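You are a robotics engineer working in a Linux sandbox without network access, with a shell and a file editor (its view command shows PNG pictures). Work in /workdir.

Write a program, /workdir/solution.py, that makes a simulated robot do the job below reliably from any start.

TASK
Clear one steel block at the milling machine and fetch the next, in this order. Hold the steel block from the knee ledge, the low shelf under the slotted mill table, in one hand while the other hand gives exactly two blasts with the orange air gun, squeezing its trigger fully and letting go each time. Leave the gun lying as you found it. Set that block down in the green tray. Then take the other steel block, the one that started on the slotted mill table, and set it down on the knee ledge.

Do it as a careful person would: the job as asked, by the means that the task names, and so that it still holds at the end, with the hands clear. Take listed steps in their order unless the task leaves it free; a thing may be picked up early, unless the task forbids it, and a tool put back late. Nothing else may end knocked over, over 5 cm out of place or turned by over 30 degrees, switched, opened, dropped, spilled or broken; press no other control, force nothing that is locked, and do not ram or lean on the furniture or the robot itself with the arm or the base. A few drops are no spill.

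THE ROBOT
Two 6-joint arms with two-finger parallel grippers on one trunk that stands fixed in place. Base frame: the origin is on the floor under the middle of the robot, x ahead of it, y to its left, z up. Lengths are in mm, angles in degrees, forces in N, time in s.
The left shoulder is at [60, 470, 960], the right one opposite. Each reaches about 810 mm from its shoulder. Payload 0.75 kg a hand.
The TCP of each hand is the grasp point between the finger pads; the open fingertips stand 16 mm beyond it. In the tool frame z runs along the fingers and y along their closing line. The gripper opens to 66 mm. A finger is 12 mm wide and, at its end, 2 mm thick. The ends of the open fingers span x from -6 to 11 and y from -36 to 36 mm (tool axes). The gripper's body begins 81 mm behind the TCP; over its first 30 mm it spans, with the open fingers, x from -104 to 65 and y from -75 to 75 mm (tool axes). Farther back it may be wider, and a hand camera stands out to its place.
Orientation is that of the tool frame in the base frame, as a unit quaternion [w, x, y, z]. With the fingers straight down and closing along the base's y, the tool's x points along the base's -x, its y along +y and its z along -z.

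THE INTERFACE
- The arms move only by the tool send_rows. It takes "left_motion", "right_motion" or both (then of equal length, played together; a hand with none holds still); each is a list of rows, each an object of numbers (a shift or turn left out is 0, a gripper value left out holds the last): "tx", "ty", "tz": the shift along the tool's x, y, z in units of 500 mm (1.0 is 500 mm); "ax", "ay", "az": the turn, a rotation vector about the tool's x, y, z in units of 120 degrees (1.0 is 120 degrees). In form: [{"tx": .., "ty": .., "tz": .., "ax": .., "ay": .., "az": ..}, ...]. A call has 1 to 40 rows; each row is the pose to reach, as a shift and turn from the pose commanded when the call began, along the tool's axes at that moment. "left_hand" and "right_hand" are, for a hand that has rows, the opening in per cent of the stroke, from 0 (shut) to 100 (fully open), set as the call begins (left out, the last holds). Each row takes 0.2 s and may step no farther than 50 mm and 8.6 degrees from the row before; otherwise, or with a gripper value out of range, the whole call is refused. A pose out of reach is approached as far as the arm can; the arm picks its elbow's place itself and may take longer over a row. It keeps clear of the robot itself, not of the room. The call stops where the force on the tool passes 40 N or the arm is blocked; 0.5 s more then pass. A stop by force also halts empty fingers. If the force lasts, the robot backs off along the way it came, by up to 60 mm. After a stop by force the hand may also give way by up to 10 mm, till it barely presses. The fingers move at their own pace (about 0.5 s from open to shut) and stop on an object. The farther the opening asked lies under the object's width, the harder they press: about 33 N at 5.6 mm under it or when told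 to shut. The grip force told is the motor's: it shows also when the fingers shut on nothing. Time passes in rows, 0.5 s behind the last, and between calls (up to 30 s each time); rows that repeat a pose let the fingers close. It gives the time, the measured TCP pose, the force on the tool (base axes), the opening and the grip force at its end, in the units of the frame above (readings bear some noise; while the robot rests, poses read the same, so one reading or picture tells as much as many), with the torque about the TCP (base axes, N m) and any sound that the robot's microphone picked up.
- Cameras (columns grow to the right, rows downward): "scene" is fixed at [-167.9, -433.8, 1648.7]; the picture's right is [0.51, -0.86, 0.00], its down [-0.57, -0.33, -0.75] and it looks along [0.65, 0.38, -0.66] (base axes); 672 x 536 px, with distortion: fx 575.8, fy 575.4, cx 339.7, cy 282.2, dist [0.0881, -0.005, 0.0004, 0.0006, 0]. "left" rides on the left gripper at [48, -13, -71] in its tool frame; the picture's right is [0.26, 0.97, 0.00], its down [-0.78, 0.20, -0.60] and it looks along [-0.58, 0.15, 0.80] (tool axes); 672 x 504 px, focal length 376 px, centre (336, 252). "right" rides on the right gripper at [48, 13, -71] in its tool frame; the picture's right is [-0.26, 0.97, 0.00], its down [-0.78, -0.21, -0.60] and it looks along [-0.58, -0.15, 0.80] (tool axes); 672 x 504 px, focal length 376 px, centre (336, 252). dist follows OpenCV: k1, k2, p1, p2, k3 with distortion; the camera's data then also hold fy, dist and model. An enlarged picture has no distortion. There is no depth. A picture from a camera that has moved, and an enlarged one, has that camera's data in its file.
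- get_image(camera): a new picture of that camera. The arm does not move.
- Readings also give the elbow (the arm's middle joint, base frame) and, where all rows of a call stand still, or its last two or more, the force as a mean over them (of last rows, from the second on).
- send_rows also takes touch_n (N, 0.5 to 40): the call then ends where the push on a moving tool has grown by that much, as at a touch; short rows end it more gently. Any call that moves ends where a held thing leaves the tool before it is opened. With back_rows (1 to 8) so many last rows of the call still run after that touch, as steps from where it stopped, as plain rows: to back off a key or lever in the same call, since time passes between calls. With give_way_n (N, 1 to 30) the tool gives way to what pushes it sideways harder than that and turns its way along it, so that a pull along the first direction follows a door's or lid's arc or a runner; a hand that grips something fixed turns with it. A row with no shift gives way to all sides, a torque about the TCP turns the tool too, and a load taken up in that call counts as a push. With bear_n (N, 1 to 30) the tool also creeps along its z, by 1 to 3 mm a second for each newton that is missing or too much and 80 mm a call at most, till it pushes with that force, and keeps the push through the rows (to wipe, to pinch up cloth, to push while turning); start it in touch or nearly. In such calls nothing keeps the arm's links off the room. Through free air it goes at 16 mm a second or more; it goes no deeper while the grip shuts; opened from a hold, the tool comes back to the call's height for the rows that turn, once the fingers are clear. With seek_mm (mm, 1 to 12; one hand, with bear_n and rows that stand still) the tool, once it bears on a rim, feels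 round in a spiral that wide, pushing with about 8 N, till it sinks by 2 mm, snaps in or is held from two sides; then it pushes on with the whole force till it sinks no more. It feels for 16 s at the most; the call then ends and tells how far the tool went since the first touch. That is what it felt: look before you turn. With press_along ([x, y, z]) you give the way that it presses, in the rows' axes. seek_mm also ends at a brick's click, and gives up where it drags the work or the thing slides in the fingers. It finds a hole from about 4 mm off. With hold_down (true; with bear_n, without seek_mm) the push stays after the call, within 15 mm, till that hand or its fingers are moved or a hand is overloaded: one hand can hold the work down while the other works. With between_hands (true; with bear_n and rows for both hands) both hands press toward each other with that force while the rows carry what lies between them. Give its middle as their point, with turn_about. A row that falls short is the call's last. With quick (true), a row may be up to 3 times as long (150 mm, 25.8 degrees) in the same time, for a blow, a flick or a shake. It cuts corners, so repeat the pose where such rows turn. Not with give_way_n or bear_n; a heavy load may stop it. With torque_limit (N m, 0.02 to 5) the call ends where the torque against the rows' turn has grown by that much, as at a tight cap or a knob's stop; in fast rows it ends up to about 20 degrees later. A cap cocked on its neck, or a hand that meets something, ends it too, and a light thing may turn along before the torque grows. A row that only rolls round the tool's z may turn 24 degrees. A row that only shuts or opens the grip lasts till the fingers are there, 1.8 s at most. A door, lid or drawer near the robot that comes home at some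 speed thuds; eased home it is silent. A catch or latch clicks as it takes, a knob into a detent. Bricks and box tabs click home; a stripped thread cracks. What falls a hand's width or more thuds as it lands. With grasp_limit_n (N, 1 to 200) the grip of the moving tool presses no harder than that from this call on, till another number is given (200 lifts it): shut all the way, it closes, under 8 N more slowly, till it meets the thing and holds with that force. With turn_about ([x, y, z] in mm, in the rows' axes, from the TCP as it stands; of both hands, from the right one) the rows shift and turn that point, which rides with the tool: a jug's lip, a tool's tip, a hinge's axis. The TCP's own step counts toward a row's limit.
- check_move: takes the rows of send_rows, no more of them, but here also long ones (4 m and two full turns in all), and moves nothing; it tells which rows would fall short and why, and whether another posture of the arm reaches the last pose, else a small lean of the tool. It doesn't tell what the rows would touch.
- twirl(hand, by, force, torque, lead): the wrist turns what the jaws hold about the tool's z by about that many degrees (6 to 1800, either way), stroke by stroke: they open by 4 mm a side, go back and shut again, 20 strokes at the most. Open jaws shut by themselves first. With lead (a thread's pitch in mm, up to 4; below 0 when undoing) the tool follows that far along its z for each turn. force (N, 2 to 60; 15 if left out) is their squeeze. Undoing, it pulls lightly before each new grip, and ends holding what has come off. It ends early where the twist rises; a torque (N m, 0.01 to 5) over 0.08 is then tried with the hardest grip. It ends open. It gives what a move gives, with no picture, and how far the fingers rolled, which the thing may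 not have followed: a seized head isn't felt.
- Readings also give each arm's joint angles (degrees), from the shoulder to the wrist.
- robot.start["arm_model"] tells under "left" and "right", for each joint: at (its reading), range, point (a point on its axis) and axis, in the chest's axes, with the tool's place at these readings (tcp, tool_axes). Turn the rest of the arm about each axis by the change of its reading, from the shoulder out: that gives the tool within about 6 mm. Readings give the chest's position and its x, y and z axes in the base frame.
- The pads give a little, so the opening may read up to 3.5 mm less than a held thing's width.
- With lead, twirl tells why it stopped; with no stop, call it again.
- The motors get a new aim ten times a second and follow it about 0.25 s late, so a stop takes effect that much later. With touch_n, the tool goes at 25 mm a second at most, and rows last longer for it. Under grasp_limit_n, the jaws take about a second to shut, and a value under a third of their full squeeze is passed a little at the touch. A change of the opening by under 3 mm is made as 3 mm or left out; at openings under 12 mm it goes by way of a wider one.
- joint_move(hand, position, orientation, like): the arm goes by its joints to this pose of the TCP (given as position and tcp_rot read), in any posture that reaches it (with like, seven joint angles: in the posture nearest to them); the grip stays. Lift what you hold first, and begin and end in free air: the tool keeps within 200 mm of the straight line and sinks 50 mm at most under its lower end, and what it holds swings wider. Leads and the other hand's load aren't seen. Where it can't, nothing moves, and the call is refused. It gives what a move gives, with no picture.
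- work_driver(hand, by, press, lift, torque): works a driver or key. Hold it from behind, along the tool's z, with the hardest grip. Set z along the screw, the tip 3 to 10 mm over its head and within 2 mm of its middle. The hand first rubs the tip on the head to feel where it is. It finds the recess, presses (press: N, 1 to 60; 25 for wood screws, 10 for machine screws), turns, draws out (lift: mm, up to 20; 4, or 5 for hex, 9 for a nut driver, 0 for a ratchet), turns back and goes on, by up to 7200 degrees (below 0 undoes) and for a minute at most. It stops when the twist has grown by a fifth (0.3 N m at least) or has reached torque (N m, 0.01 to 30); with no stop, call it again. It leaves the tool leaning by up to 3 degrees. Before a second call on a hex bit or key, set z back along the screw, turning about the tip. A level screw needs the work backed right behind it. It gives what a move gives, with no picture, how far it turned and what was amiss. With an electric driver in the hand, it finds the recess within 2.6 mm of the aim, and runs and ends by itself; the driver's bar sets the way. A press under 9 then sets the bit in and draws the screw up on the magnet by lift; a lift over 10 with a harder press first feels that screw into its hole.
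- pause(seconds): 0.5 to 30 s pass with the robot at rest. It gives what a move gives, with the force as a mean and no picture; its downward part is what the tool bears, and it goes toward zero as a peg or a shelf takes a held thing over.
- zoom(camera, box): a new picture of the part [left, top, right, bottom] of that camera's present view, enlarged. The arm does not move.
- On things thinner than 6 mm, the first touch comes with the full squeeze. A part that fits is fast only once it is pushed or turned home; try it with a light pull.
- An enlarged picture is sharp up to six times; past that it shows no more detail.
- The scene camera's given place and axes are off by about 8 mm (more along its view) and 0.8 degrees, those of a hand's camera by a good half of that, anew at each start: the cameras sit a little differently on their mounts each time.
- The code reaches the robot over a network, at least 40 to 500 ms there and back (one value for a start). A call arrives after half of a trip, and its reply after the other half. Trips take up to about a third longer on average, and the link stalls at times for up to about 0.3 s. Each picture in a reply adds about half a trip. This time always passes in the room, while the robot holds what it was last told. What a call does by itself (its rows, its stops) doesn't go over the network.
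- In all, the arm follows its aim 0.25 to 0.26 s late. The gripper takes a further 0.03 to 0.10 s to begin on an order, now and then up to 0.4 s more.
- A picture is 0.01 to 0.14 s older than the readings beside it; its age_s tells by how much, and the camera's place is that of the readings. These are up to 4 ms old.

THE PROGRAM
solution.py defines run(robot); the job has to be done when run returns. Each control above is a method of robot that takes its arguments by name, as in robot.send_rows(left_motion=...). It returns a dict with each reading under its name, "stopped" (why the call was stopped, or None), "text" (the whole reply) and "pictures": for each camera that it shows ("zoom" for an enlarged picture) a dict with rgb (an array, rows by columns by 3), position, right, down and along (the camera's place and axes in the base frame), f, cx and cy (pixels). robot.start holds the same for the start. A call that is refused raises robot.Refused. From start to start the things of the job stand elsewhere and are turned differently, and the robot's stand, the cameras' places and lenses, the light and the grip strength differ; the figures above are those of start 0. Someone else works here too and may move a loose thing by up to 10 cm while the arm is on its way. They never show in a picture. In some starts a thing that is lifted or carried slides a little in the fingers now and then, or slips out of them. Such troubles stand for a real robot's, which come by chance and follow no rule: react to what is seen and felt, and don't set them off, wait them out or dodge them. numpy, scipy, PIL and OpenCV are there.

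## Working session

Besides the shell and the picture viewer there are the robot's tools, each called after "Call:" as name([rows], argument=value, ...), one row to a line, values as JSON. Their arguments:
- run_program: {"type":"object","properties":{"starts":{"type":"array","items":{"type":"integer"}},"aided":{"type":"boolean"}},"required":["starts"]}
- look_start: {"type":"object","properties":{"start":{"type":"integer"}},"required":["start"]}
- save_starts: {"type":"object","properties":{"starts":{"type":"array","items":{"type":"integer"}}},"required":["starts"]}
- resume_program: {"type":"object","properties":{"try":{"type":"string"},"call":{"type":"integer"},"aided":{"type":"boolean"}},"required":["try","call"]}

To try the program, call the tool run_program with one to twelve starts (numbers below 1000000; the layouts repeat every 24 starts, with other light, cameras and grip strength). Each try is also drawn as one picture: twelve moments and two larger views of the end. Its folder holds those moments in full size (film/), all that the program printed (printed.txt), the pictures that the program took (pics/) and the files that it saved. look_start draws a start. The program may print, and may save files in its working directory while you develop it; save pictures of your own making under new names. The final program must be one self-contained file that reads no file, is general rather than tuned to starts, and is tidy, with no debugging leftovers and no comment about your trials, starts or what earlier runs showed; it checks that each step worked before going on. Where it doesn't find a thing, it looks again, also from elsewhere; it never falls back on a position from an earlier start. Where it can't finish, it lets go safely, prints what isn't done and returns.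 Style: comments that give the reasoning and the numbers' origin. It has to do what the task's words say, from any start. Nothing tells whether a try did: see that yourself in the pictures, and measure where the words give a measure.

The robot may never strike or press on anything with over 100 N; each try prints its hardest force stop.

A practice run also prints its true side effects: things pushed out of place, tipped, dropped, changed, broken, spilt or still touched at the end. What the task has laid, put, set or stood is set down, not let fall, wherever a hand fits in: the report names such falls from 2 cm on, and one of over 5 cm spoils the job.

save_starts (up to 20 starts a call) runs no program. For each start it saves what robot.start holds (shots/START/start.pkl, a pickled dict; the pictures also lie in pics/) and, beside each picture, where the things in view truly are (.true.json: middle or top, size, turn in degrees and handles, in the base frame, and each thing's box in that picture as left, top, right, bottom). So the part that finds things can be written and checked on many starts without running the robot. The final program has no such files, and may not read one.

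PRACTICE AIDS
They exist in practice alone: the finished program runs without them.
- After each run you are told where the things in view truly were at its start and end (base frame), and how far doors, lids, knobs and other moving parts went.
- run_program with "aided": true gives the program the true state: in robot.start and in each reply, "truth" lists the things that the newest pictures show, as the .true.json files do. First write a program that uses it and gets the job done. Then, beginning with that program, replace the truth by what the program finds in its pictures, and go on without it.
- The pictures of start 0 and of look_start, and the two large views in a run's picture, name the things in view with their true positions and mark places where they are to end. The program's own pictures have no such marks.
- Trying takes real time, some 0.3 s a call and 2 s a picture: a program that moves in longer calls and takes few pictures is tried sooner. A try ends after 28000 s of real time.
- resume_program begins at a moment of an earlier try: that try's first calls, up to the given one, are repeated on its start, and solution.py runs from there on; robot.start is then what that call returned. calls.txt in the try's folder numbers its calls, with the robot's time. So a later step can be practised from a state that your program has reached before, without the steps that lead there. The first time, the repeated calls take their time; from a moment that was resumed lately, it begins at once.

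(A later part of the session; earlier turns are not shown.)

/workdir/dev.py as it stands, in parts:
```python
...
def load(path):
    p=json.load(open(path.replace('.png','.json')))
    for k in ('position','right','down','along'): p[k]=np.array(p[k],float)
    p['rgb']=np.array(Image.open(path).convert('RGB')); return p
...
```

```bash
cd /workdir && sed -n 1,300p src/e_job.py
```

```text
# ------------------------------------------------------------------------------------- the job

PARK = {'left': pose((300, 410, 1130), aim(0, 0)), 'right': pose((300, -450, 1130), aim(0, 0))}
# First looks (x, y, z, heading, lean, roll), high up and as near the robot as the hands begin.
# They turn every joint and overlap between the hands, as the calibration needs.
SURVEY = {'right': [(300, -400, 1120, 0, 0, 0), (280, -260, 1080, 20, -10, 0),
                    (285, -95, 1060, 20, -5, 20), (300, -140, 1050, 50, 0, 110),
                    (320, -160, 1100, 30, 25, -30), (320, -280, 1060, 30, 15, -70)],
          'left': [(300, 300, 1120, 0, 0, 0), (280, 160, 1080, -20, -10, 0),
                   (280, 60, 1050, -30, -3, -30), (290, 60, 1050, -50, 0, -110),
                   (320, 60, 1100, -30, 25, 30), (320, 170, 1060, -30, 15, 70)]}

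BLOCK_OPENING = 56  # 7 mm a side round a block; wider would brush the nozzle beside it
GRIP_HEIGHT = 8     # TCP over a block's middle: it hangs stably and the tips stay 7 mm up
LIFT = GUN_HEIGHT   # a block goes straight up or down by so much, to be clear of the gun
HOVER = 55          # from so far back the camera sees a whole block and the tips are above it
TRIES = 6           # of each step


def best_of(options):
    """The (score, thing) with the highest score."""
    return max(options, key=lambda option: option[0], default=(-math.inf, None))


def worth(room):
    """A score for free room: what goes beyond ample only decides a tie."""
    return min(room, AMPLE) + min(room, 3 * AMPLE) / 20


class Job:
    def __init__(self, robot):
        self.robot = robot
        self.left, self.right = Arm(robot, 'left'), Arm(robot, 'right')
        self.calibration = Calibration()
        self.machine = None
        self.places = {}     # poses of the loose things that lie where they were last seen
        self.missing = {}    # for the blocks that don't: a point to search round
        self.held = {}       # for a side that holds a block: its name, and where it stood
        self.way_back = {}   # for a side whose fingers are at a thing: opening and poses to get clear
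        self.fallen = set()  # blocks that have slipped, and so may lie on their side
        self.blasts = 0

    def other(self, arm):
        return self.right if arm is self.left else self.left

    # ----- seeing

    def look(self, arm):
        """Take a picture; with an empty hand it also improves the calibration."""
        view = View(arm)
        if arm.load is None:
            self.calibration.add(view)
            if self.machine is not None:
                self.calibrate((3, 1.5, 1, 0.6, 0.6))
        else:
            view.camera = view.corrected(self.calibration.error(arm.side))
        return view

    def calibrate(self, scales):
        meeting = self.calibration.refine(scales)
        for arm in (self.left, self.right):
            arm.offsets = self.calibration.error(arm.side)[:6]
        return meeting

    def survey(self):
        """Calibrate the arms and find the machine, the gun and the tray."""
        def go(arm, T):
            arm.follow(swing(arm.side, arm.joints, solve(arm.side, T)))

        # Another round, if one is needed, looks from a little farther back.
        shift = 15 * (len(self.calibration.views) // 12 % 3)
        for arm in (self.left, self.right):
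            arm.grip(STROKE)
            go(arm, PARK[arm.side])
        for arm in (self.right, self.left):
            for x, y, z, *angles in SURVEY[arm.side]:
                go(arm, pose((x - shift, y, z - shift), aim(*angles)))
                self.look(arm)
            go(arm, PARK[arm.side])
        self.calibrate((20, 10, 5, 3, 2, 1, 1))
        if self.calibrate((1, 0.6, 0.6, 0.6)) < 150:  # a few for each unknown
            raise Trouble('the pictures share too little to calibrate the arms')

        views = self.calibration.views[-12:]
        quality, machine = find_machine(views)
        if quality < 0.35:
            raise Trouble('the knee ledge is not seen')
        for name, middle, reach, turns in (
                (AIR_GUN, (45, 0, LEDGE_Z), LEDGE_END, range(-180, 180, 12)),
                (GREEN_TRAY, (250, 0, TABLE_Z), 450, range(-90, 90, 10))):
            quality, self.places[name] = find_coloured(name, views, machine @ pose(middle), reach, turns)
            if quality < 0.35:
                raise Trouble(f'the {name} is not seen')
        self.machine = machine
        self.missing = {FIRST: apply(machine, (45, LEDGE_END, LEDGE_Z)),  # each from its arm's side
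                        SECOND: apply(machine, (250, -250, TABLE_Z))}

    def see_gun(self, view):
        """Find the gun anew in a close picture; returns how far it is from where it was thought."""
        before = self.places[AIR_GUN]
        quality, T = find_coloured(AIR_GUN, [view], before, 120, range(-42, 43, 6))
        if quality < 0.35:
            views = [self.look_at(self.right, apply(self.machine, (45, y, LEDGE_Z))) for y in (-90, 60)]
            quality, T = find_coloured(AIR_GUN, views, before, 2 * LEDGE_END, range(-180, 180, 12))
            if quality < 0.35:
                raise Trouble(f'the {AIR_GUN} is not seen')
        self.places[AIR_GUN] = T
        return gap(before, T)

    def surface(self, points):
        """Height of what a block would stand on, or NaN; points under the table look to the ledge."""
        x, y, z = np.moveaxis(apply(np.linalg.inv(self.machine), points), -1, 0)
        in_tray = (np.abs(apply(np.linalg.inv(self.places[GREEN_TRAY]), points)[..., :2])
                   < TRAY_OUTLINE[0][2]).all(-1)
        (front, rear), (right, left), (underside, _) = MACHINE[1]
        on_table = (z > underside) & (front < x) & (x < rear) & (right < y) & (y < left)
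        on_ledge = (z < underside) & (-5 < x) & (x < 125) & (np.abs(y) < LEDGE_END + 5)
        return np.select([on_table & in_tray, on_table, on_ledge],
                         [TABLE_Z + TRAY_FLOOR, TABLE_Z, LEDGE_Z], np.nan)

    def see_block(self, name, view, near, reach):
        """Look for a block in a picture, round a pose and on the same surface; tells if it is there."""
        height = float(self.surface(near[:3, 3]))
        if math.isnan(height):
            return False
        others = [T[:3, 3] for other, T in self.places.items()
                  if other != name and SHAPES[other] is BLOCK]

        def allowed(points):
            apart = [np.linalg.norm(points - middle, axis=2) > BLOCK_SIDE for middle in others]
            return np.all([self.surface(points) == height, *apart], 0)

        # A block scores from 0.7 up, the machine's own corners and slots up to 0.5.
        for toppled in (False, True) if name in self.fallen else (False,):
            quality, T = find_block(view, near, reach, height, allowed, toppled)
            if quality > 0.56:
                self.places[name] = T
                self.missing.pop(name, None)
                return True
        return False

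    def miss(self, name):
        self.missing[name] = self.places.pop(name)[:3, 3]

    def look_at(self, arm, point):
        """A picture of a point from as steeply above as the arm can, or None if it can't."""
        room, options = self.room(arm), []
        for heading, (lean, roll), distance in itertools.product(
                range(-75, 76, 15), ((30, 180), (42, 180), (5, 0), (20, 0)), (190, 140)):
            # A little toward -x of the fingers' line, the point shows in the clear above the tips.
            T = pose(point, aim(heading, lean, roll)) @ pose((0.25 * distance, 0, -distance))
            q = solve(arm.side, T)
            if q is not None and room(q) > AMPLE:
                sight = point - apply(T, (48, 0, -71))  # from the camera
                slant = math.degrees(math.acos(-sight[2] / np.linalg.norm(sight)))
                options.append((distance / 5 + min(room(q), 40) - slant
                                - np.abs(q - arm.joints).max() / 10, T))
        _, T = best_of(options)
        if T is None:
            return None
        self.travel(arm, T)
        return self.look(arm)

    def search(self, arm, name):
        """Look for a block over the ledge and the table, nearest places first."""
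        last = self.missing[name]
        ledge = [(45, y, LEDGE_Z) for y in (120, 0, -120)]
        table = [(x, y, TABLE_Z) for x in (170, 290) for y in range(-310, 400, 130)]
        low = last[2] < MACHINE[1][2][0]
        points = ledge if low else ledge + table if name in self.fallen else table
        points = sorted(apply(self.machine, points), key=lambda p: np.linalg.norm((p - last)[:2]))
        if not np.isnan(self.surface(last)):
            points.insert(0, np.r_[last[:2], self.surface(last)])
        for point in points[:7]:
            view = self.look_at(arm, point + (0, 0, BLOCK_HEIGHT))
            if view is not None and self.see_block(name, view, pose(point), 150):
                return
        raise Trouble(f'the {name} is not seen')

    # ----- planning

    def room(self, arm, without=None, opening=None, load=None, close=False, others=None):
        """The free room of an arm among all that is known, but for the thing that it goes for.

        The other arm counts as it stands, or else at all of the poses given.
        """
        boxes = [(np.eye(4), STAND)] + [(self.machine, box) for box in MACHINE]
        boxes += [(T, box) for name, T in self.places.items() if name != without
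                  for box in SHAPES[name]]
        other = self.other(arm)
        hand = [GRIPPER] + [finger_corners(other.opening, sign) for sign in (-1, 1)]
        if other.load is not None:
            hand.append(apply(other.load, shell(*BLOCK[0])))
        points = [outline_points(other.side, solve(other.side, T, limits=False), np.vstack(hand))
                  for T in others or [other.tool]]
        return Room(arm.side, boxes, np.vstack(points), opening or arm.opening, load, close)

    def by_ways(self, T, lanes, ys):
        """Poses that lead from this one upward and to lanes so far behind the ledge's front."""
        x, _, z = T[:3, 3]
        # The levels are under the table, just over it, and over the tray's rim and the clamps.
        zs = [z, z + 30] + [level for level in (830, 992, 1015, 1080) if level > z + 40]
        xs = [x, x - 45] + [self.machine[0, 3] + lane for lane in lanes]
        return [put(T, *point) for point in itertools.product(xs, ys, zs)]

    def travel(self, arm, T):
        """Move an empty hand to a pose; if need be it passes before the table, on its own side."""
        by_ways = [PARK[arm.side]]
        for end in (arm.tool, T):
            y = end[1, 3]
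            by_ways += self.by_ways(end, (0,), (y, y + math.copysign(80, SHOULDER[arm.side][1])))
        way = solve(arm.side, T) is not None and self.room(arm).route(arm.tool, T, by_ways)
        if not way:
            raise Trouble(f'no clear way for the {arm.side} arm')
        arm.go(way[1])

    def park(self, arm):
        if gap(arm.tool, PARK[arm.side])[0] > 40:
            self.travel(arm, PARK[arm.side])

    def stances(self, arm, name, load, point, others=None):
        """Scores and tool poses for holding a block level at a point, best first.

        Unless the other hand's poses are given, the block is to be set down there and left.
        """
        room = self.room(arm, name, None if others else BLOCK_OPENING, load, True, others)
        options = []
        for yaw in range(0, 360, 10):
            T = flat(*point, yaw_of(self.machine) + yaw) @ np.linalg.inv(load)
            way = [T, T] if others else [raised(T, LIFT), T, back(T, HOVER)]
            free = room.along(trace(arm.side, way))
            if free > SCANT:
                options.append((worth(free), T))
        return sorted(options, key=lambda option: -option[0])

    def plan_carry(self, arm, name, load, start, stances, lift):
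        """Legs that bring a block level to a place so far over the best stance that it can get to.

        Also gives that stance, and the loss of score against the best one reached for nothing.
        """
        room, patch = self.room(arm, name, BLOCK_SIDE, load), self.ledge_spot()
        for score, T in stances:
            goal, by_ways = raised(T, lift), []
            for end in (start, goal):  # the lanes lie over the ledge and over the table's front
                y = end[1, 3] if end[2, 3] > TABLE_Z else patch[1]
                by_ways += self.by_ways(end, (0, 25, 45, 125, 150), (y,))
            way = room.route(start, goal, by_ways, self.risk)
            if way:  # a mm of room at the stance is worth 80 rows of the way
                return way[1], T, stances[0][0] - score + way[0] / 80
        return None, None, math.inf

    def plan_grasp(self, arm, name, stops, shunned):
        """Tool pose, load and opening of the grasp with the most room at the block and at its stops.

        A stop is a point, with the other hand's poses if the block is only to be held there.
        """
        @functools.cache
        def hold(lean, roll):
            load = np.linalg.inv(pose((0, 0, GRIP_HEIGHT), aim(0, lean, roll)))
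            return load, [(self.stances(arm, name, load, point, others), 0 if others else LIFT)
                          for point, others in stops]

        options = []
        # Closing fingers square a block up, so wide open they may come in askew by 15 degrees.
        for skew, opening in ((0, BLOCK_OPENING), (-15, STROKE), (15, STROKE)):
            room = self.room(arm, name, opening, close=True)
            for heading, lean, roll in itertools.product(range(0, 360, 90), range(15, 58, 6), (0, 180)):
                grasp = self.places[name] @ pose((0, 0, GRIP_HEIGHT), aim(heading + skew, lean, roll))
                # The camera is tilted by 37 degrees. Beyond 82 from the plumb it can't see a top face.
                slant = abs(lean - 37) if roll else lean + 37
                if slant > 82 or any(max(gap(grasp, other)) < 10 for other in shunned):
                    continue
                free = room.along(trace(arm.side, [back(grasp, HOVER + 10), grasp, raised(grasp, LIFT)]))
                if free > SCANT and all(stances for stances, _ in hold(lean, roll)[1]):
                    load, places = hold(lean, roll)
                    scores = [worth(free)] + [stances[0][0] for stances, _ in places]
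                    score = min(scores) + np.mean(scores) / 4 - slant / 10 - abs(skew) / 3
                    options.append((score, (grasp, load, opening), places))
        ranked = []  # the best few whose ways are clear, from the block to each stop in turn
        for score, grasp, places in sorted(options, key=lambda option: -option[0])[:12]:
            start, load = raised(grasp[0], LIFT), grasp[1]
            for stances, lift in places:
                legs, start, loss = self.plan_carry(arm, name, load, start, stances, lift)
                if legs is None:
                    break
                score -= loss
            else:
                ranked.append((score, grasp))
            if len(ranked) == 4:
                break
        if not ranked:
            raise OutOfReach(f'the {arm.side} hand has no clear grasp for the {name}')
        return best_of(ranked)[1]

    def footing(self, points):
        """How far from an edge or from the gun a block would stand under each of these points."""
        x, y, z = apply(np.linalg.inv(self.machine), points).T
        gun = apply(self.places[AIR_GUN], np.vstack([shell(*box, 6) for box in GUN]))
        to_gun = cKDTree(gun[:, :2]).query(points[:, :2])[0]
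        ledge = np.min([x, WAY_FRONT - x, LEDGE_END - np.abs(y), to_gun], 0)
```

```bash
cd /workdir && sed -n 300,570p src/e_job.py; cat sim2.py; cat src/z_log.py
```

```text
        ledge = np.min([x, WAY_FRONT - x, LEDGE_END - np.abs(y), to_gun], 0)
        return np.where((z > TABLE_Z) & (x > TABLE_FRONT), x - TABLE_FRONT, ledge)

    def risk(self, points):
        """What carrying a block at each point costs, in rows of detour: it goes low, over a footing."""
        height = points[:, 2] - np.nan_to_num(self.surface(points), nan=LEDGE_Z)
        return np.clip(40 - self.footing(points), 0, 40) + height / 10

    def tray_spot(self):
        """Where the middle of a block belongs in the tray."""
        return apply(self.places[GREEN_TRAY], (0, 0, TRAY_FLOOR + BLOCK_HEIGHT / 2))

    def ledge_spot(self):
        """Where it belongs on the ledge: on the widest free patch."""
        x, y = np.mgrid[0:WAY_FRONT:2, -LEDGE_END:LEDGE_END:2].reshape(2, -1)
        points = apply(self.machine, np.c_[x, y, np.full(len(x), LEDGE_Z + BLOCK_HEIGHT / 2)])
        # Among equally good places it takes the one in line with the ledge's middle.
        return points[(self.footing(points) - np.abs(x - WAY_FRONT / 2) / 50).argmax()]

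    def before_nozzle(self):
        """Where a block is held to be blown off: a little beyond the nozzle, over the ledge."""
        point = apply(np.linalg.inv(self.machine) @ self.places[AIR_GUN],
                      (NOZZLE[0], NOZZLE[1] + BLOCK_SIDE, LIFT + 4 + BLOCK_HEIGHT / 2))
        point[:2] = np.clip(point[:2], (25, 20 - LEDGE_END), (60, LEDGE_END - 20))
        return apply(self.machine, point)

    def plan_squeeze(self):
        """Poses to look at the gun from, to stand over it and to squeeze it."""
        room = self.room(self.right, AIR_GUN, STROKE, close=True, others=[PARK['left']])
        options = []
        for lean, sway in itertools.product((-26, -32, -38), (0, -4, -8)):
            # The fingers close across the handle, which lies 18 degrees off the gun's axis. Leaning
            # toward the nozzle keeps the hand under the table and off the saddle's lock.
            R = aim(90 + 18, lean, 0, sway)
            tips = np.vstack([finger_corners(STROKE, sign)[:4] for sign in (-1, 1)]) @ R.T
            # The tips end 5 mm over the ledge, and press 11 mm beyond the TCP on the trigger's end.
            squeeze = self.places[AIR_GUN] @ pose((*(-11 * R[:2, 2]), 5 - tips[:, 2].min()), R)
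            over = raised(squeeze, GUN_HEIGHT + 2)
            way = [pose((-40, -20, 20)) @ over, over, squeeze]
            # Less lean leaves more room for the left hand.
            options.append((min(room.along(trace('right', way)), AMPLE) + lean / 4, way))
        score, way = best_of(options)
        if score < SCANT - 38 / 4:
            raise Trouble(f'no clear way to the {AIR_GUN}')
        return way

    # ----- the steps

    def check_hold(self, arm):
        """Raise Trouble unless the fingers still stand a block's width apart."""
        arm.note(self.robot.pause(seconds=0.5))
        if arm.load is not None and not BLOCK_HEIGHT - 4 < arm.opening < BLOCK_SIDE + 4:
            name, _ = self.held.pop(arm.side)
            self.missing[name] = (arm.tool @ arm.load)[:3, 3]
            self.fallen.add(name)
            arm.load = None
            raise Trouble(f'the {name} is not in the {arm.side} hand')

    def withdraw(self, arm):
        """Open the fingers and take them clear of what they are at, if anything."""
        if arm.side in self.way_back:
            opening, poses = self.way_back[arm.side]
            arm.grip(opening)
            for T in poses:
                arm.settle(T, within=4)
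            del self.way_back[arm.side]

    def take(self, arm, name, stops):
        """Pick a block up so that it can go to those stops, unless the hand has it already."""
        self.park(self.other(arm))
        if arm.load is not None:
            return self.check_hold(arm)
        arm.grip(BLOCK_OPENING)
        # It may have been moved while the hand was on its way, so the last look is from close by.
        blind = []  # grasps from which it was not seen
        for _ in range(TRIES):
            if name in self.missing:
                self.search(arm, name)
            planned = self.places[name]
            grasp, load, opening = self.plan_grasp(arm, name, stops, blind)
            if abs(arm.opening - opening) > 3:
                arm.grip(opening)
            self.travel(arm, back(grasp, HOVER))
            if not self.see_block(name, self.look(arm), planned, 15):
                self.miss(name)
                blind.append(grasp)
            elif max(gap(planned, self.places[name])) < 7:
                break
        else:
            raise Trouble(f'the {name} is not seen from close by')
        grasp = self.places[name] @ np.linalg.inv(planned) @ grasp
        self.way_back[arm.side] = opening, [back(grasp, HOVER)]
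        arm.settle(back(grasp, 40), within=2)
        arm.settle(grasp, within=2)
        arm.grip(0)
        arm.load = np.linalg.inv(arm.tool) @ grasp @ load
        self.held[arm.side] = name, self.places.pop(name)[:3, 3]
        self.check_hold(arm)
        del self.way_back[arm.side]
        arm.settle(raised(grasp, LIFT), within=4)
        self.check_hold(arm)

    def take_first(self, stop):
        """Get the first block into the left hand; the right one brings it out if need be."""
        stops = [stop, (self.tray_spot(), None)] if stop else [(self.tray_spot(), None)]
        if self.right.load is None:
            try:
                return self.take(self.left, FIRST, stops)
            except OutOfReach as trouble:
                print(trouble)
        self.take(self.right, FIRST, [(self.ledge_spot(), None)])
        self.set_down(self.right, self.ledge_spot())
        self.take(self.left, FIRST, stops)

    def level(self, arm):
        """The tool's pose as it stands, corrected so that the held block is level."""
        block = arm.tool @ arm.load
        return flat(*block[:3, 3], yaw_of(block)) @ np.linalg.inv(arm.load)

    def carry(self, arm, point, others=None):
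        """Bring the held block to be held at a point, or over it to be set down; gives the stance."""
        name, _ = self.held[arm.side]
        legs, T, _ = self.plan_carry(arm, name, arm.load, self.level(arm),
                                     self.stances(arm, name, arm.load, point, others),
                                     0 if others else LIFT)
        if legs is None:
            raise Trouble(f'no clear way for the {name}')
        arm.go(legs)
        return T

    def blow_off(self):
        """Hold the first block while the right hand gives the blasts that are still due."""
        arm = self.right
        if self.blasts < 2:
            way = self.plan_squeeze()
            self.take_first((self.before_nozzle(), way))
            self.left.settle(self.carry(self.left, self.before_nozzle(), way), within=3)
            self.travel(arm, way[0])
            if max(self.see_gun(self.look(arm))) > 15:
                raise Trouble(f'the {AIR_GUN} has been moved')
            before, over, _ = self.plan_squeeze()
            self.way_back['right'] = STROKE, [before]
            arm.settle(before, within=3)
            arm.settle(over, within=2)
            if max(self.see_gun(self.look(arm))) > 6:
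                raise Trouble(f'the {AIR_GUN} has been moved')
            _, _, squeeze = self.plan_squeeze()
            self.way_back['right'] = STROKE, [over, before]
            arm.settle(squeeze, step=5)
        while self.blasts < 2:
            self.check_hold(self.left)
            try:
                arm.grip(0)
            finally:
                # Handle and trigger span 50 mm, and 38 with the trigger home; the handle alone 28.
                squeezed = 33 < arm.opening < 41
                self.blasts += squeezed
            arm.grip(STROKE)
            if not squeezed:
                raise Trouble('the trigger was not squeezed home')
            if arm.opening < STROKE - 5:
                raise Trouble('the trigger was not let go')
        self.withdraw(arm)
        self.see_gun(self.look(arm))

    def set_down(self, arm, spot):
        """Carry the held block to a spot, lower it until it stands, let go and see it stand."""
        name, _ = self.held[arm.side]
        end = self.carry(arm, spot)
        if self.surface(spot) == TABLE_Z + TRAY_FLOOR:
            # So close by, a tenth of the tray shows; it scores about that much.
            before = self.places[GREEN_TRAY]
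            quality, T = find_coloured(GREEN_TRAY, [self.look(arm)], before, 120, range(-30, 31, 10),
                                       lambda points: self.surface(points) >= TABLE_Z)
            if quality < 0.03:
                raise Trouble(f'the {GREEN_TRAY} is not under the hand')
            if gap(before, T)[0] > 30:
                self.places[GREEN_TRAY] = T
                raise Trouble(f'the {GREEN_TRAY} has been moved')
        # Friction swamps the force readings, so the touch is told by the hand staying behind its
        # aim. The steps begin high enough for a block that has slid down in the fingers.
        arm.settle(raised(end, 16), within=2.5)
        free_sag = arm.sag
        for T in (raised(end, height) for height in range(12, -13, -4)):
            try:
                arm.glide(T)
            except Stopped:
                if abs(arm.tool[2, 3] - end[2, 3]) > 6:
                    raise
                break  # at that height, it has touched down
            if arm.tool[2, 3] - T[2, 3] > 5:
                break
        else:
            raise Trouble(f'the {name} finds nothing to stand on')
        arm.sag = free_sag
        arm.follow([arm.joints])  # takes the pressure off, so that the hand stays when it opens
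        self.check_hold(arm)
        block = self.level(arm) @ arm.load
        self.places[name] = put(block, z=spot[2])
        self.way_back[arm.side] = BLOCK_OPENING, [back(arm.tool, HOVER)]
        arm.load = None
        del self.held[arm.side]
        self.withdraw(arm)
        if not self.see_block(name, self.look(arm), self.places[name], 25):
            self.miss(name)
            self.search(arm, name)
        if self.surface(self.places[name][:3, 3]) != self.surface(spot):
            raise Trouble(f'the {name} does not stand where it was set')

    def deliver_first(self):
        self.take_first(None)
        self.set_down(self.left, self.tray_spot())

    def deliver_second(self):
        """Bring the second block to the ledge, with the left hand if the right one can't."""
        arm, stops = self.right if self.left.load is None else self.left, [(self.ledge_spot(), None)]
        try:
            self.take(arm, SECOND, stops)
        except OutOfReach as trouble:
            print(trouble)
            arm = self.other(arm)
            self.take(arm, SECOND, stops)
        self.set_down(arm, self.ledge_spot())

    def recover(self):
        """After trouble: note what has slipped, and bring the empty hands clear, the right first."""
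        for arm in (self.right, self.left):
            try:
                self.check_hold(arm)
            except Trouble as trouble:
                print(trouble)
            if arm.load is None:
                self.withdraw(arm)

    def persist(self, step):
        """Try a step until it works; each can be begun anew from wherever it broke off."""
        for attempt in range(TRIES):
            try:
                if attempt:
                    self.recover()
                step()
                return True
            except (Trouble, self.robot.Refused) as trouble:
                print(trouble)
        return False

    def leave(self):
        """Put back what is still held, where it was taken, and bring the hands clear."""
        for arm in (self.right, self.left):
            if arm.load is not None:
                self.set_down(arm, self.held[arm.side][1])
            if self.machine is not None:
                self.park(arm)

    def work(self):
        steps = [('finding the machine, the gun and the tray', self.survey),
                 ('the two blasts', self.blow_off),
                 (f'setting the {FIRST} in the tray', self.deliver_first),
                 (f'setting the {SECOND} on the ledge', self.deliver_second)]
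        while steps and self.persist(steps[0][1]):
            del steps[0]
        undone = [text for text, _ in steps]
        if not self.persist(self.leave):
            undone.append('bringing the hands clear')
        print('Not done: ' + '; '.join(undone) if undone else 'Done.')


def run(robot):
    Job(robot).work()
"""Random displacements of up to 100 mm for one thing."""
from sim import *
def free(W,n,T):
    M=np.linalg.inv(W['M']); P=apply(T,shell((-21,21),(-21,21),(-14,18),4))
    for name in W:
        boxes=MACHINE if name=='M' else SHAPES[name]
        if name==n: continue
        X=apply(np.linalg.inv(W[name]),P)
        if any(((X>np.array(b)[:,0]-2)&(X<np.array(b)[:,1]+2)).all(1).any() for b in boxes): return False
    x,y,z=apply(M,T[:3,3])
    return (18<x<115 and abs(y)<155) if z<900 else (140<x<360 and y>-370)
def case(k):
    rng=np.random.default_rng(k); W=truth(k%24)
    for n in (FIRST,SECOND):
        for _ in range(3000):
            a=rng.uniform(0,7); d=rng.uniform(20,100); T=flat(*(W[n][:3,3]+[d*np.cos(a),d*np.sin(a),0]),rng.uniform(0,90))
            if free(W,n,T): W[n]=T; break
    return W
def two(k):
    W=case(k); d=[(*apply(np.linalg.inv(W['M']),W[n][:3,3])[:2].round().astype(int).tolist(),round(yaw_of(W[n]))) for n in (FIRST,SECOND)]
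    ok,txt,_=simulate(W,False); return f"{k} {d} {'ok' if ok else 'FAIL'} {txt.replace('least (99,) ','')}"
if __name__=='__main__':
    from multiprocessing import Pool
    for l in Pool(2).imap(two,range(int(sys.argv[1]),int(sys.argv[2]))): print(l,flush=True)


import pickle, traceback
class Spy:
    def __init__(s,robot):
        s.r=robot; s.start=robot.start; s.Refused=robot.Refused; s.truth={}; s.calls=[]; s.note(robot.start); s.truth0=dict(s.truth)
    def note(s,r):
        for t in r.get('truth') or []:
            if 'centre' in t or t['name']=='mill knee ledge': s.truth[t['name']]=t
    def __getattr__(s,name):
        def f(**k):
            r=getattr(s.r,name)(**k); s.note(r); s.calls.append((name,k,{a:b for a,b in r.items() if a!='pictures'})); return r
        return f
EV=[]
def _wrap(name):
    f=globals()[name]
    def g(*a,**k):
        r=f(*a,**k); EV.append((name,len(Logged.spy.calls),a[0] if isinstance(a[0],str) else '',float(r[0]),r[1],dict(Logged.spy.truth))); return r
    globals()[name]=g
for _n in ('find_machine','find_coloured','find_block'): _wrap(_n)
class Logged(Job):
    def look(s,arm):
        v=super().look(arm); v.truth=dict(s.robot.truth); v.call=len(s.robot.calls); v.opening=arm.opening; v.load=arm.load; v.first=v.camera; s.views.append(v); return v
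    def calibrate(s,scales):
        m=super().calibrate(scales); s.cal.append((len(s.robot.calls),m,s.calibration.state[:24].copy())); return m
def run(robot):
    spy=Spy(robot); Logged.spy=spy; j=Logged(spy); j.views=[]; j.cal=[]
    try: j.work()
    except Exception: print(traceback.format_exc()[-700:])
    pickle.dump(dict(views=[{k:x for k,x in v.__dict__.items() if k not in('features','rays','free')} for v in j.views],calls=spy.calls,cal=j.cal,ev=EV,truth0=spy.truth0,machine=j.machine),open('log.pkl','wb'))
```

```bash
cd /workdir && nproc && cat sim.py && ls runs | tail -5 && ls runs/017* | head -20
```

```text
2
"""Kinematic stand-in for the robot: exact moves, perception from the truth (with visibility)."""
import pickle,glob,json,time,sys,io,contextlib,traceback
exec(open('core.py').read())
def truth(s):
    T={}
    for f in glob.glob(f'shots/{s}/pics/*.true.json'):
        for t in json.load(open(f))['things']:
            if 'centre' in t or t['name']=='mill knee ledge': T[t['name']]=t
    x,y,_=T['mill knee ledge']['top']
    W={'M':flat(x-50,y+1,0),AIR_GUN:flat(x+5,y-87,728),GREEN_TRAY:flat(x+160,y+281,940)}
    for n,k in ((FIRST,'half-chamfered steel block'),(SECOND,'raw steel block')): W[n]=flat(*T[k]['centre'],T[k]['yaw'])
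    return W
def why(room,q):
    points=outline_points(room.side,q,room.points); local=points@room.into_boxes[:3]+room.into_boxes[3]
    out=np.abs(local.reshape(len(points),3,-1))-room.halves
    d=np.sqrt((np.maximum(out,0)**2).sum(1))+np.minimum(out.max(1),0); d=d*room.weights[:,None]
    i,b=np.unravel_index(d.argmin(),d.shape); n=sum(map(len,LINKS))
    da=room.other_arm.query(points)[0]; k=da.argmin()
    nm=lambda i:('link%d'%np.searchsorted(np.cumsum([len(l) for l in LINKS]),i,'right') if i<n else room.points[i-n].round().astype(int).tolist())
    return f"box{int(b-1)} {d.min():.0f} {nm(i)} arm {da[k]-6:.0f} q3 {q[2]:.0f} q5 {q[4]:.0f}"
class Robot:
    q3=999
    def __init__(s): s.bad=[0,0]
    class Refused(Exception): pass
    def pause(s,**k): return None
class Arm_(Arm):
    def __init__(s,robot,side):
        s.robot,s.side=robot,side; s.offsets=np.zeros(6); s.sag=np.zeros(6); s.load=None; s.opening=66; s.reading=solve(side,PARK[side]); s.true=None
    def note(s,r): pass
    def follow(s,path):
        j=s.robot.job; W=s.robot.W
        if len(path)==0: return
        for q in path:
            T=forward(s.side,q)
            if s.true:
                B=T@s.true[1]; h=float(j.surface(B[:3,3]))
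                if B[2,3]-18<h: q=solve(s.side,put(T,z=T[2,3]+h-(B[2,3]-18)),False)
            s.reading=q; s.robot.rows+=1; s.robot.q3=min(s.robot.q3,round(q[2]))
            if s.true: s.robot.bad[s.true[0]==SECOND]+=int(j.footing(s.tool[None,:3,3])[0]<15)
            if j.machine is not None and s.robot.check:
                keep=j.places; j.places={n:T for n,T in W.items() if n!='M' and not any(a.true and a.true[0]==n for a in (j.left,j.right)) and np.linalg.norm(T[:3,3]-s.tool[:3,3])>(45 if n!=GREEN_TRAY else 0)}
                R=j.room(s,load=s.load,close=True); r=R(q); j.places=keep
                if r<s.robot.least[0]: s.robot.least=(round(float(r),1),s.side[0]+' '+[f.name for f in traceback.extract_stack()][-4]+' '+why(R,q)+' at '+str(s.tool[:3,3].round().astype(int).tolist()))
        if s.true: W[s.true[0]]=s.tool@s.true[1]
    def grip(s,opening):
        W=s.robot.W; s.opening=opening
        if opening==0:
            for n in (FIRST,SECOND):
                if np.linalg.norm(W[n][:3,3]-s.tool[:3,3])<16: s.opening=42; W[n]=W[n]@flat(0,0,0,(hd(s.tool)-yaw_of(W[n])+45)%90-45); s.true=(n,np.linalg.inv(s.tool)@W[n])
            if np.linalg.norm(W[AIR_GUN][:3,3]-s.tool[:3,3])<30: s.opening=38
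        elif s.true:
            s.robot.set[s.true[0]]=(hd(s.tool),round((yaw_of(W[s.true[0]])+45)%90-45)); s.true=None
hd=lambda g:round(math.degrees(math.atan2(g[1,2],g[0,2])))
Arm=Arm_
class V(View):
    def __init__(s,arm):
        s.W=arm.robot.W; sg=1 if arm.side=='left' else -1
        R=np.array([[.26*sg,.97,0],[-.78,.2*sg,-.6],[-.58,.15*sg,.8]]).T
        s.mount=pose((48,-13*sg,-71),Rotation.from_matrix(R).as_matrix()); s.camera=arm.tool@s.mount; s.K=np.array([[376,0,336],[0,376,252],[0,0,1.]])
        hidden=np.zeros((504,672),np.uint8)
        for c in [finger_corners(arm.opening,g) for g in (-1,1)]: cv2.fillConvexPoly(hidden,cv2.convexHull(s.pixels(apply(arm.tool,c)).astype(np.int32)),1)
        s.free=1-cv2.dilate(hidden,np.ones((25,25),np.uint8))
    def sees(s,P):
        u=s.pixels(P)
        if not(0<u[0]<671 and 0<u[1]<503 and s.free[int(u[1]),int(u[0])]): return False
        X=apply(np.linalg.inv(s.W['M']),np.linspace(P,s.camera[:3,3],40)[1:])
        return not any(((X>np.array(b)[:,0])&(X<np.array(b)[:,1])).all(1).any() for b in MACHINE)
def find_block(view,near,reach,surface,allowed,toppled=False):
    for n in (FIRST,SECOND):
        T=view.W[n]; P=apply(T,[(x,y,18) for x in (-21,0,21) for y in (-21,0,21)])
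        if np.linalg.norm((T-near)[:2,3])<reach and abs(T[2,3]-18-surface)<3 and sum(map(view.sees,P))>=7 and allowed(T[None,None,:3,3]+[0,0,18])[0,0]:
            return 0.8,flat(*T[:3,3],yaw_of(near)+(yaw_of(T)-yaw_of(near)+45)%90-45)
    return 0.3,near
def find_coloured(name,views,*a,**k): return 0.7,views[0].W[name]
class Sim(Job):
    def look(s,arm): s.robot.looks+=1; return V(arm)
    def survey(s):
        W=s.robot.W; s.machine=W['M']; s.places={n:W[n] for n in (AIR_GUN,GREEN_TRAY)}
        s.missing={FIRST:apply(s.machine,(45,LEDGE_END,LEDGE_Z)),SECOND:apply(s.machine,(250,-250,TABLE_Z))}
    def plan_grasp(s,arm,n,st,b):
        r=super().plan_grasp(arm,n,st,b); g=r[0]; s.robot.grasps[n,arm.side]=arm.side[0]+str(hd(g))+'/'+str(round(math.degrees(math.acos(-g[2,2]))))+('F' if g[2,0]*g[2,2]<0 else 'N')+('s' if r[2]>60 else ''); return r
def simulate(W,check=True):
    r=Robot(); r.W=W; r.rows=r.looks=0; r.least=(99,); r.check=check; r.set={}; r.grasps={}; j=r.job=Sim(r); out=io.StringIO(); t=time.time()
    with contextlib.redirect_stdout(out): j.work()
    lines=list(dict.fromkeys(out.getvalue().strip().split('\n')))
    return lines[-1]=='Done.',f"{r.rows} {r.looks} cpu {time.time()-t:.0f} least {r.least[:2]} q3 {r.q3} bad {r.bad} {' '.join(r.grasps.values())} set {[v[0] for v in r.set.values()]} {[l[:45] for l in lines[:-1]]}",j
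def one(s):
    ok,txt,_=simulate(truth(s)); return f"{s} {'ok' if ok else 'FAIL'} {txt}"
if __name__=='__main__':
    from multiprocessing import Pool
    for l in Pool(2).imap(one,[int(a) for a in sys.argv[1:]] or range(24)): print(l,flush=True)
017_start209
017_start210
017_start211
018_start108
019_start108
runs/017_start200:
calls.txt
film
film.png
log.pkl
pics
printed.txt
solution.py

runs/017_start201:
calls.txt
film
film.png
log.pkl
pics
printed.txt
solution.py

runs/017_start202:
calls.txt
```

```bash
cd /workdir && export OMP_NUM_THREADS=1 && (timeout 3000 python sim2.py 0 40 > my/sim2_a.txt 2>&1 &) ; sleep 2; echo started
```

```text
started
```

View /workdir/runs/017_start206/film.png

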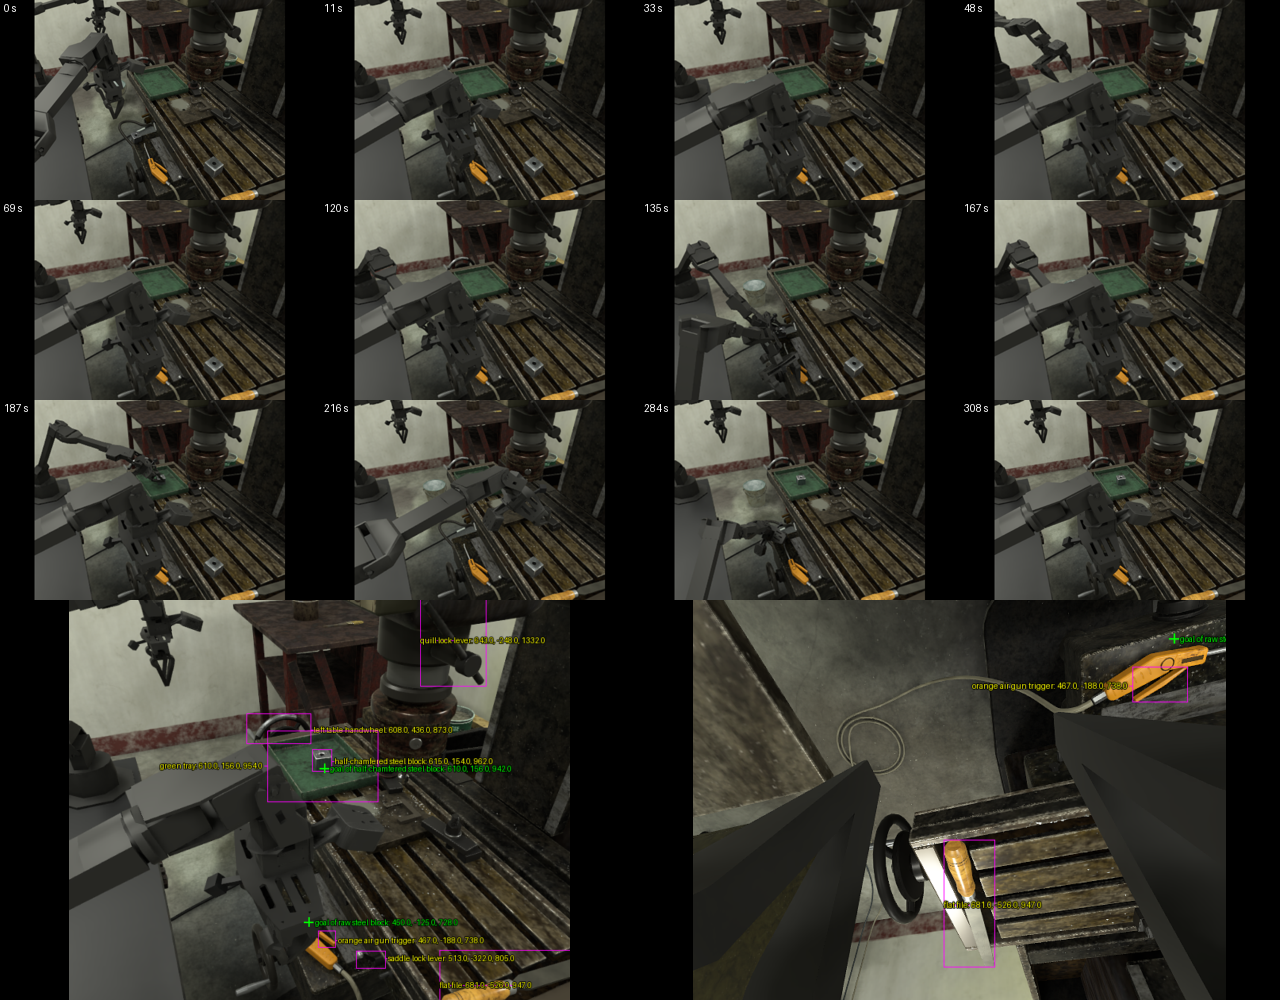

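```bash
cd /workdir && ls runs/017_start206/pics | tail -4; python - <<'E'
import json,glob
for f in sorted(glob.glob('shots/14/pics/*.true.json')):
    for t in json.load(open(f))['things']:
        if 'ledge' in t['name'] or 'block' in t['name'] or 'tray' in t['name']: print({k:v for k,v in t.items() if k!='box'})
    break
E
```

```text
115_right.json
115_right.png
141_right.json
141_right.png
{'name': 'half-chamfered steel block', 'centre': [425.0, 25.0, 746.0], 'size': [42.0, 42.0, 36.0], 'yaw': -176.0, 'tilt': 0, 'foot_top_z': [728.0, 764.0]}
{'name': 'green tray', 'top': [610.0, 155.0, 942.0], 'size': [240.0, 180.0], 'yaw': -91.0}
{'name': 'raw steel block', 'centre': [550.0, -406.0, 958.0], 'size': [42.0, 42.0, 36.0], 'yaw': 104.0, 'tilt': 0, 'foot_top_z': [940.0, 976.0]}
{'name': 'mill knee ledge', 'top': [450.0, -125.0, 728.0], 'size': [320.0, 90.0], 'yaw': -90.0}
```

View /workdir/runs/017_start206/pics/141_right.png

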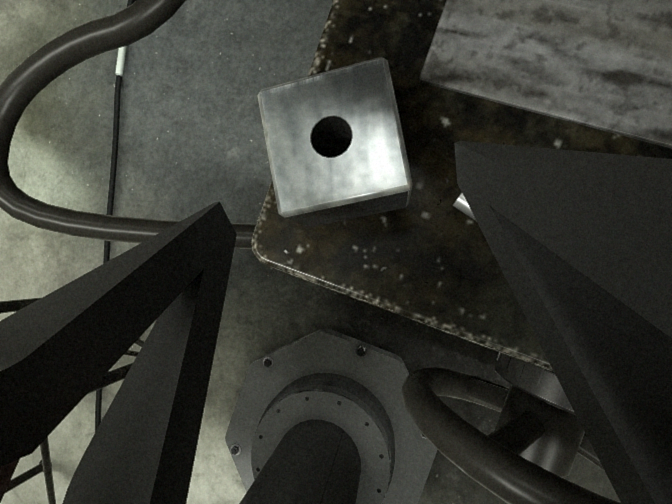

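```bash
cd /workdir && cp -r src my/src_v3 && cat ed.py && awk 'length>100{print FILENAME": "FNR": "length}' src/[a-e]_*.py; python -m pyflakes core.py 2>&1 | head; cat my/sim2_a.txt
```

```text
def sub(f,a,b):
    f='src/'+f+'.py'; s=open(f).read(); assert s.count(a)==1,(f,s.count(a),a); open(f,'w').write(s.replace(a,b,1))
def between(f,a,b,new):
    f='src/'+f+'.py'; s=open(f).read(); i=s.index(a); j=s.index(b,i) if b else len(s); open(f,'w').write(s[:i]+new+s[j:])
src/a_geometry.py: 96: 101
src/a_geometry.py: 259: 101
src/a_geometry.py: 263: 101
src/a_geometry.py: 283: 101
src/c_scene.py: 132: 106
src/c_scene.py: 138: 108
src/d_find.py: 14: 101
src/d_find.py: 67: 102
src/e_job.py: 39: 102
src/e_job.py: 91: 105
src/e_job.py: 103: 104
src/e_job.py: 111: 102
src/e_job.py: 122: 104
src/e_job.py: 253: 101
src/e_job.py: 267: 104
src/e_job.py: 268: 102
src/e_job.py: 269: 103
src/e_job.py: 273: 105
src/e_job.py: 304: 104
src/e_job.py: 420: 102
src/e_job.py: 472: 101
src/e_job.py: 515: 101
src/e_job.py: 525: 101
python3.13: No module named pyflakes
```

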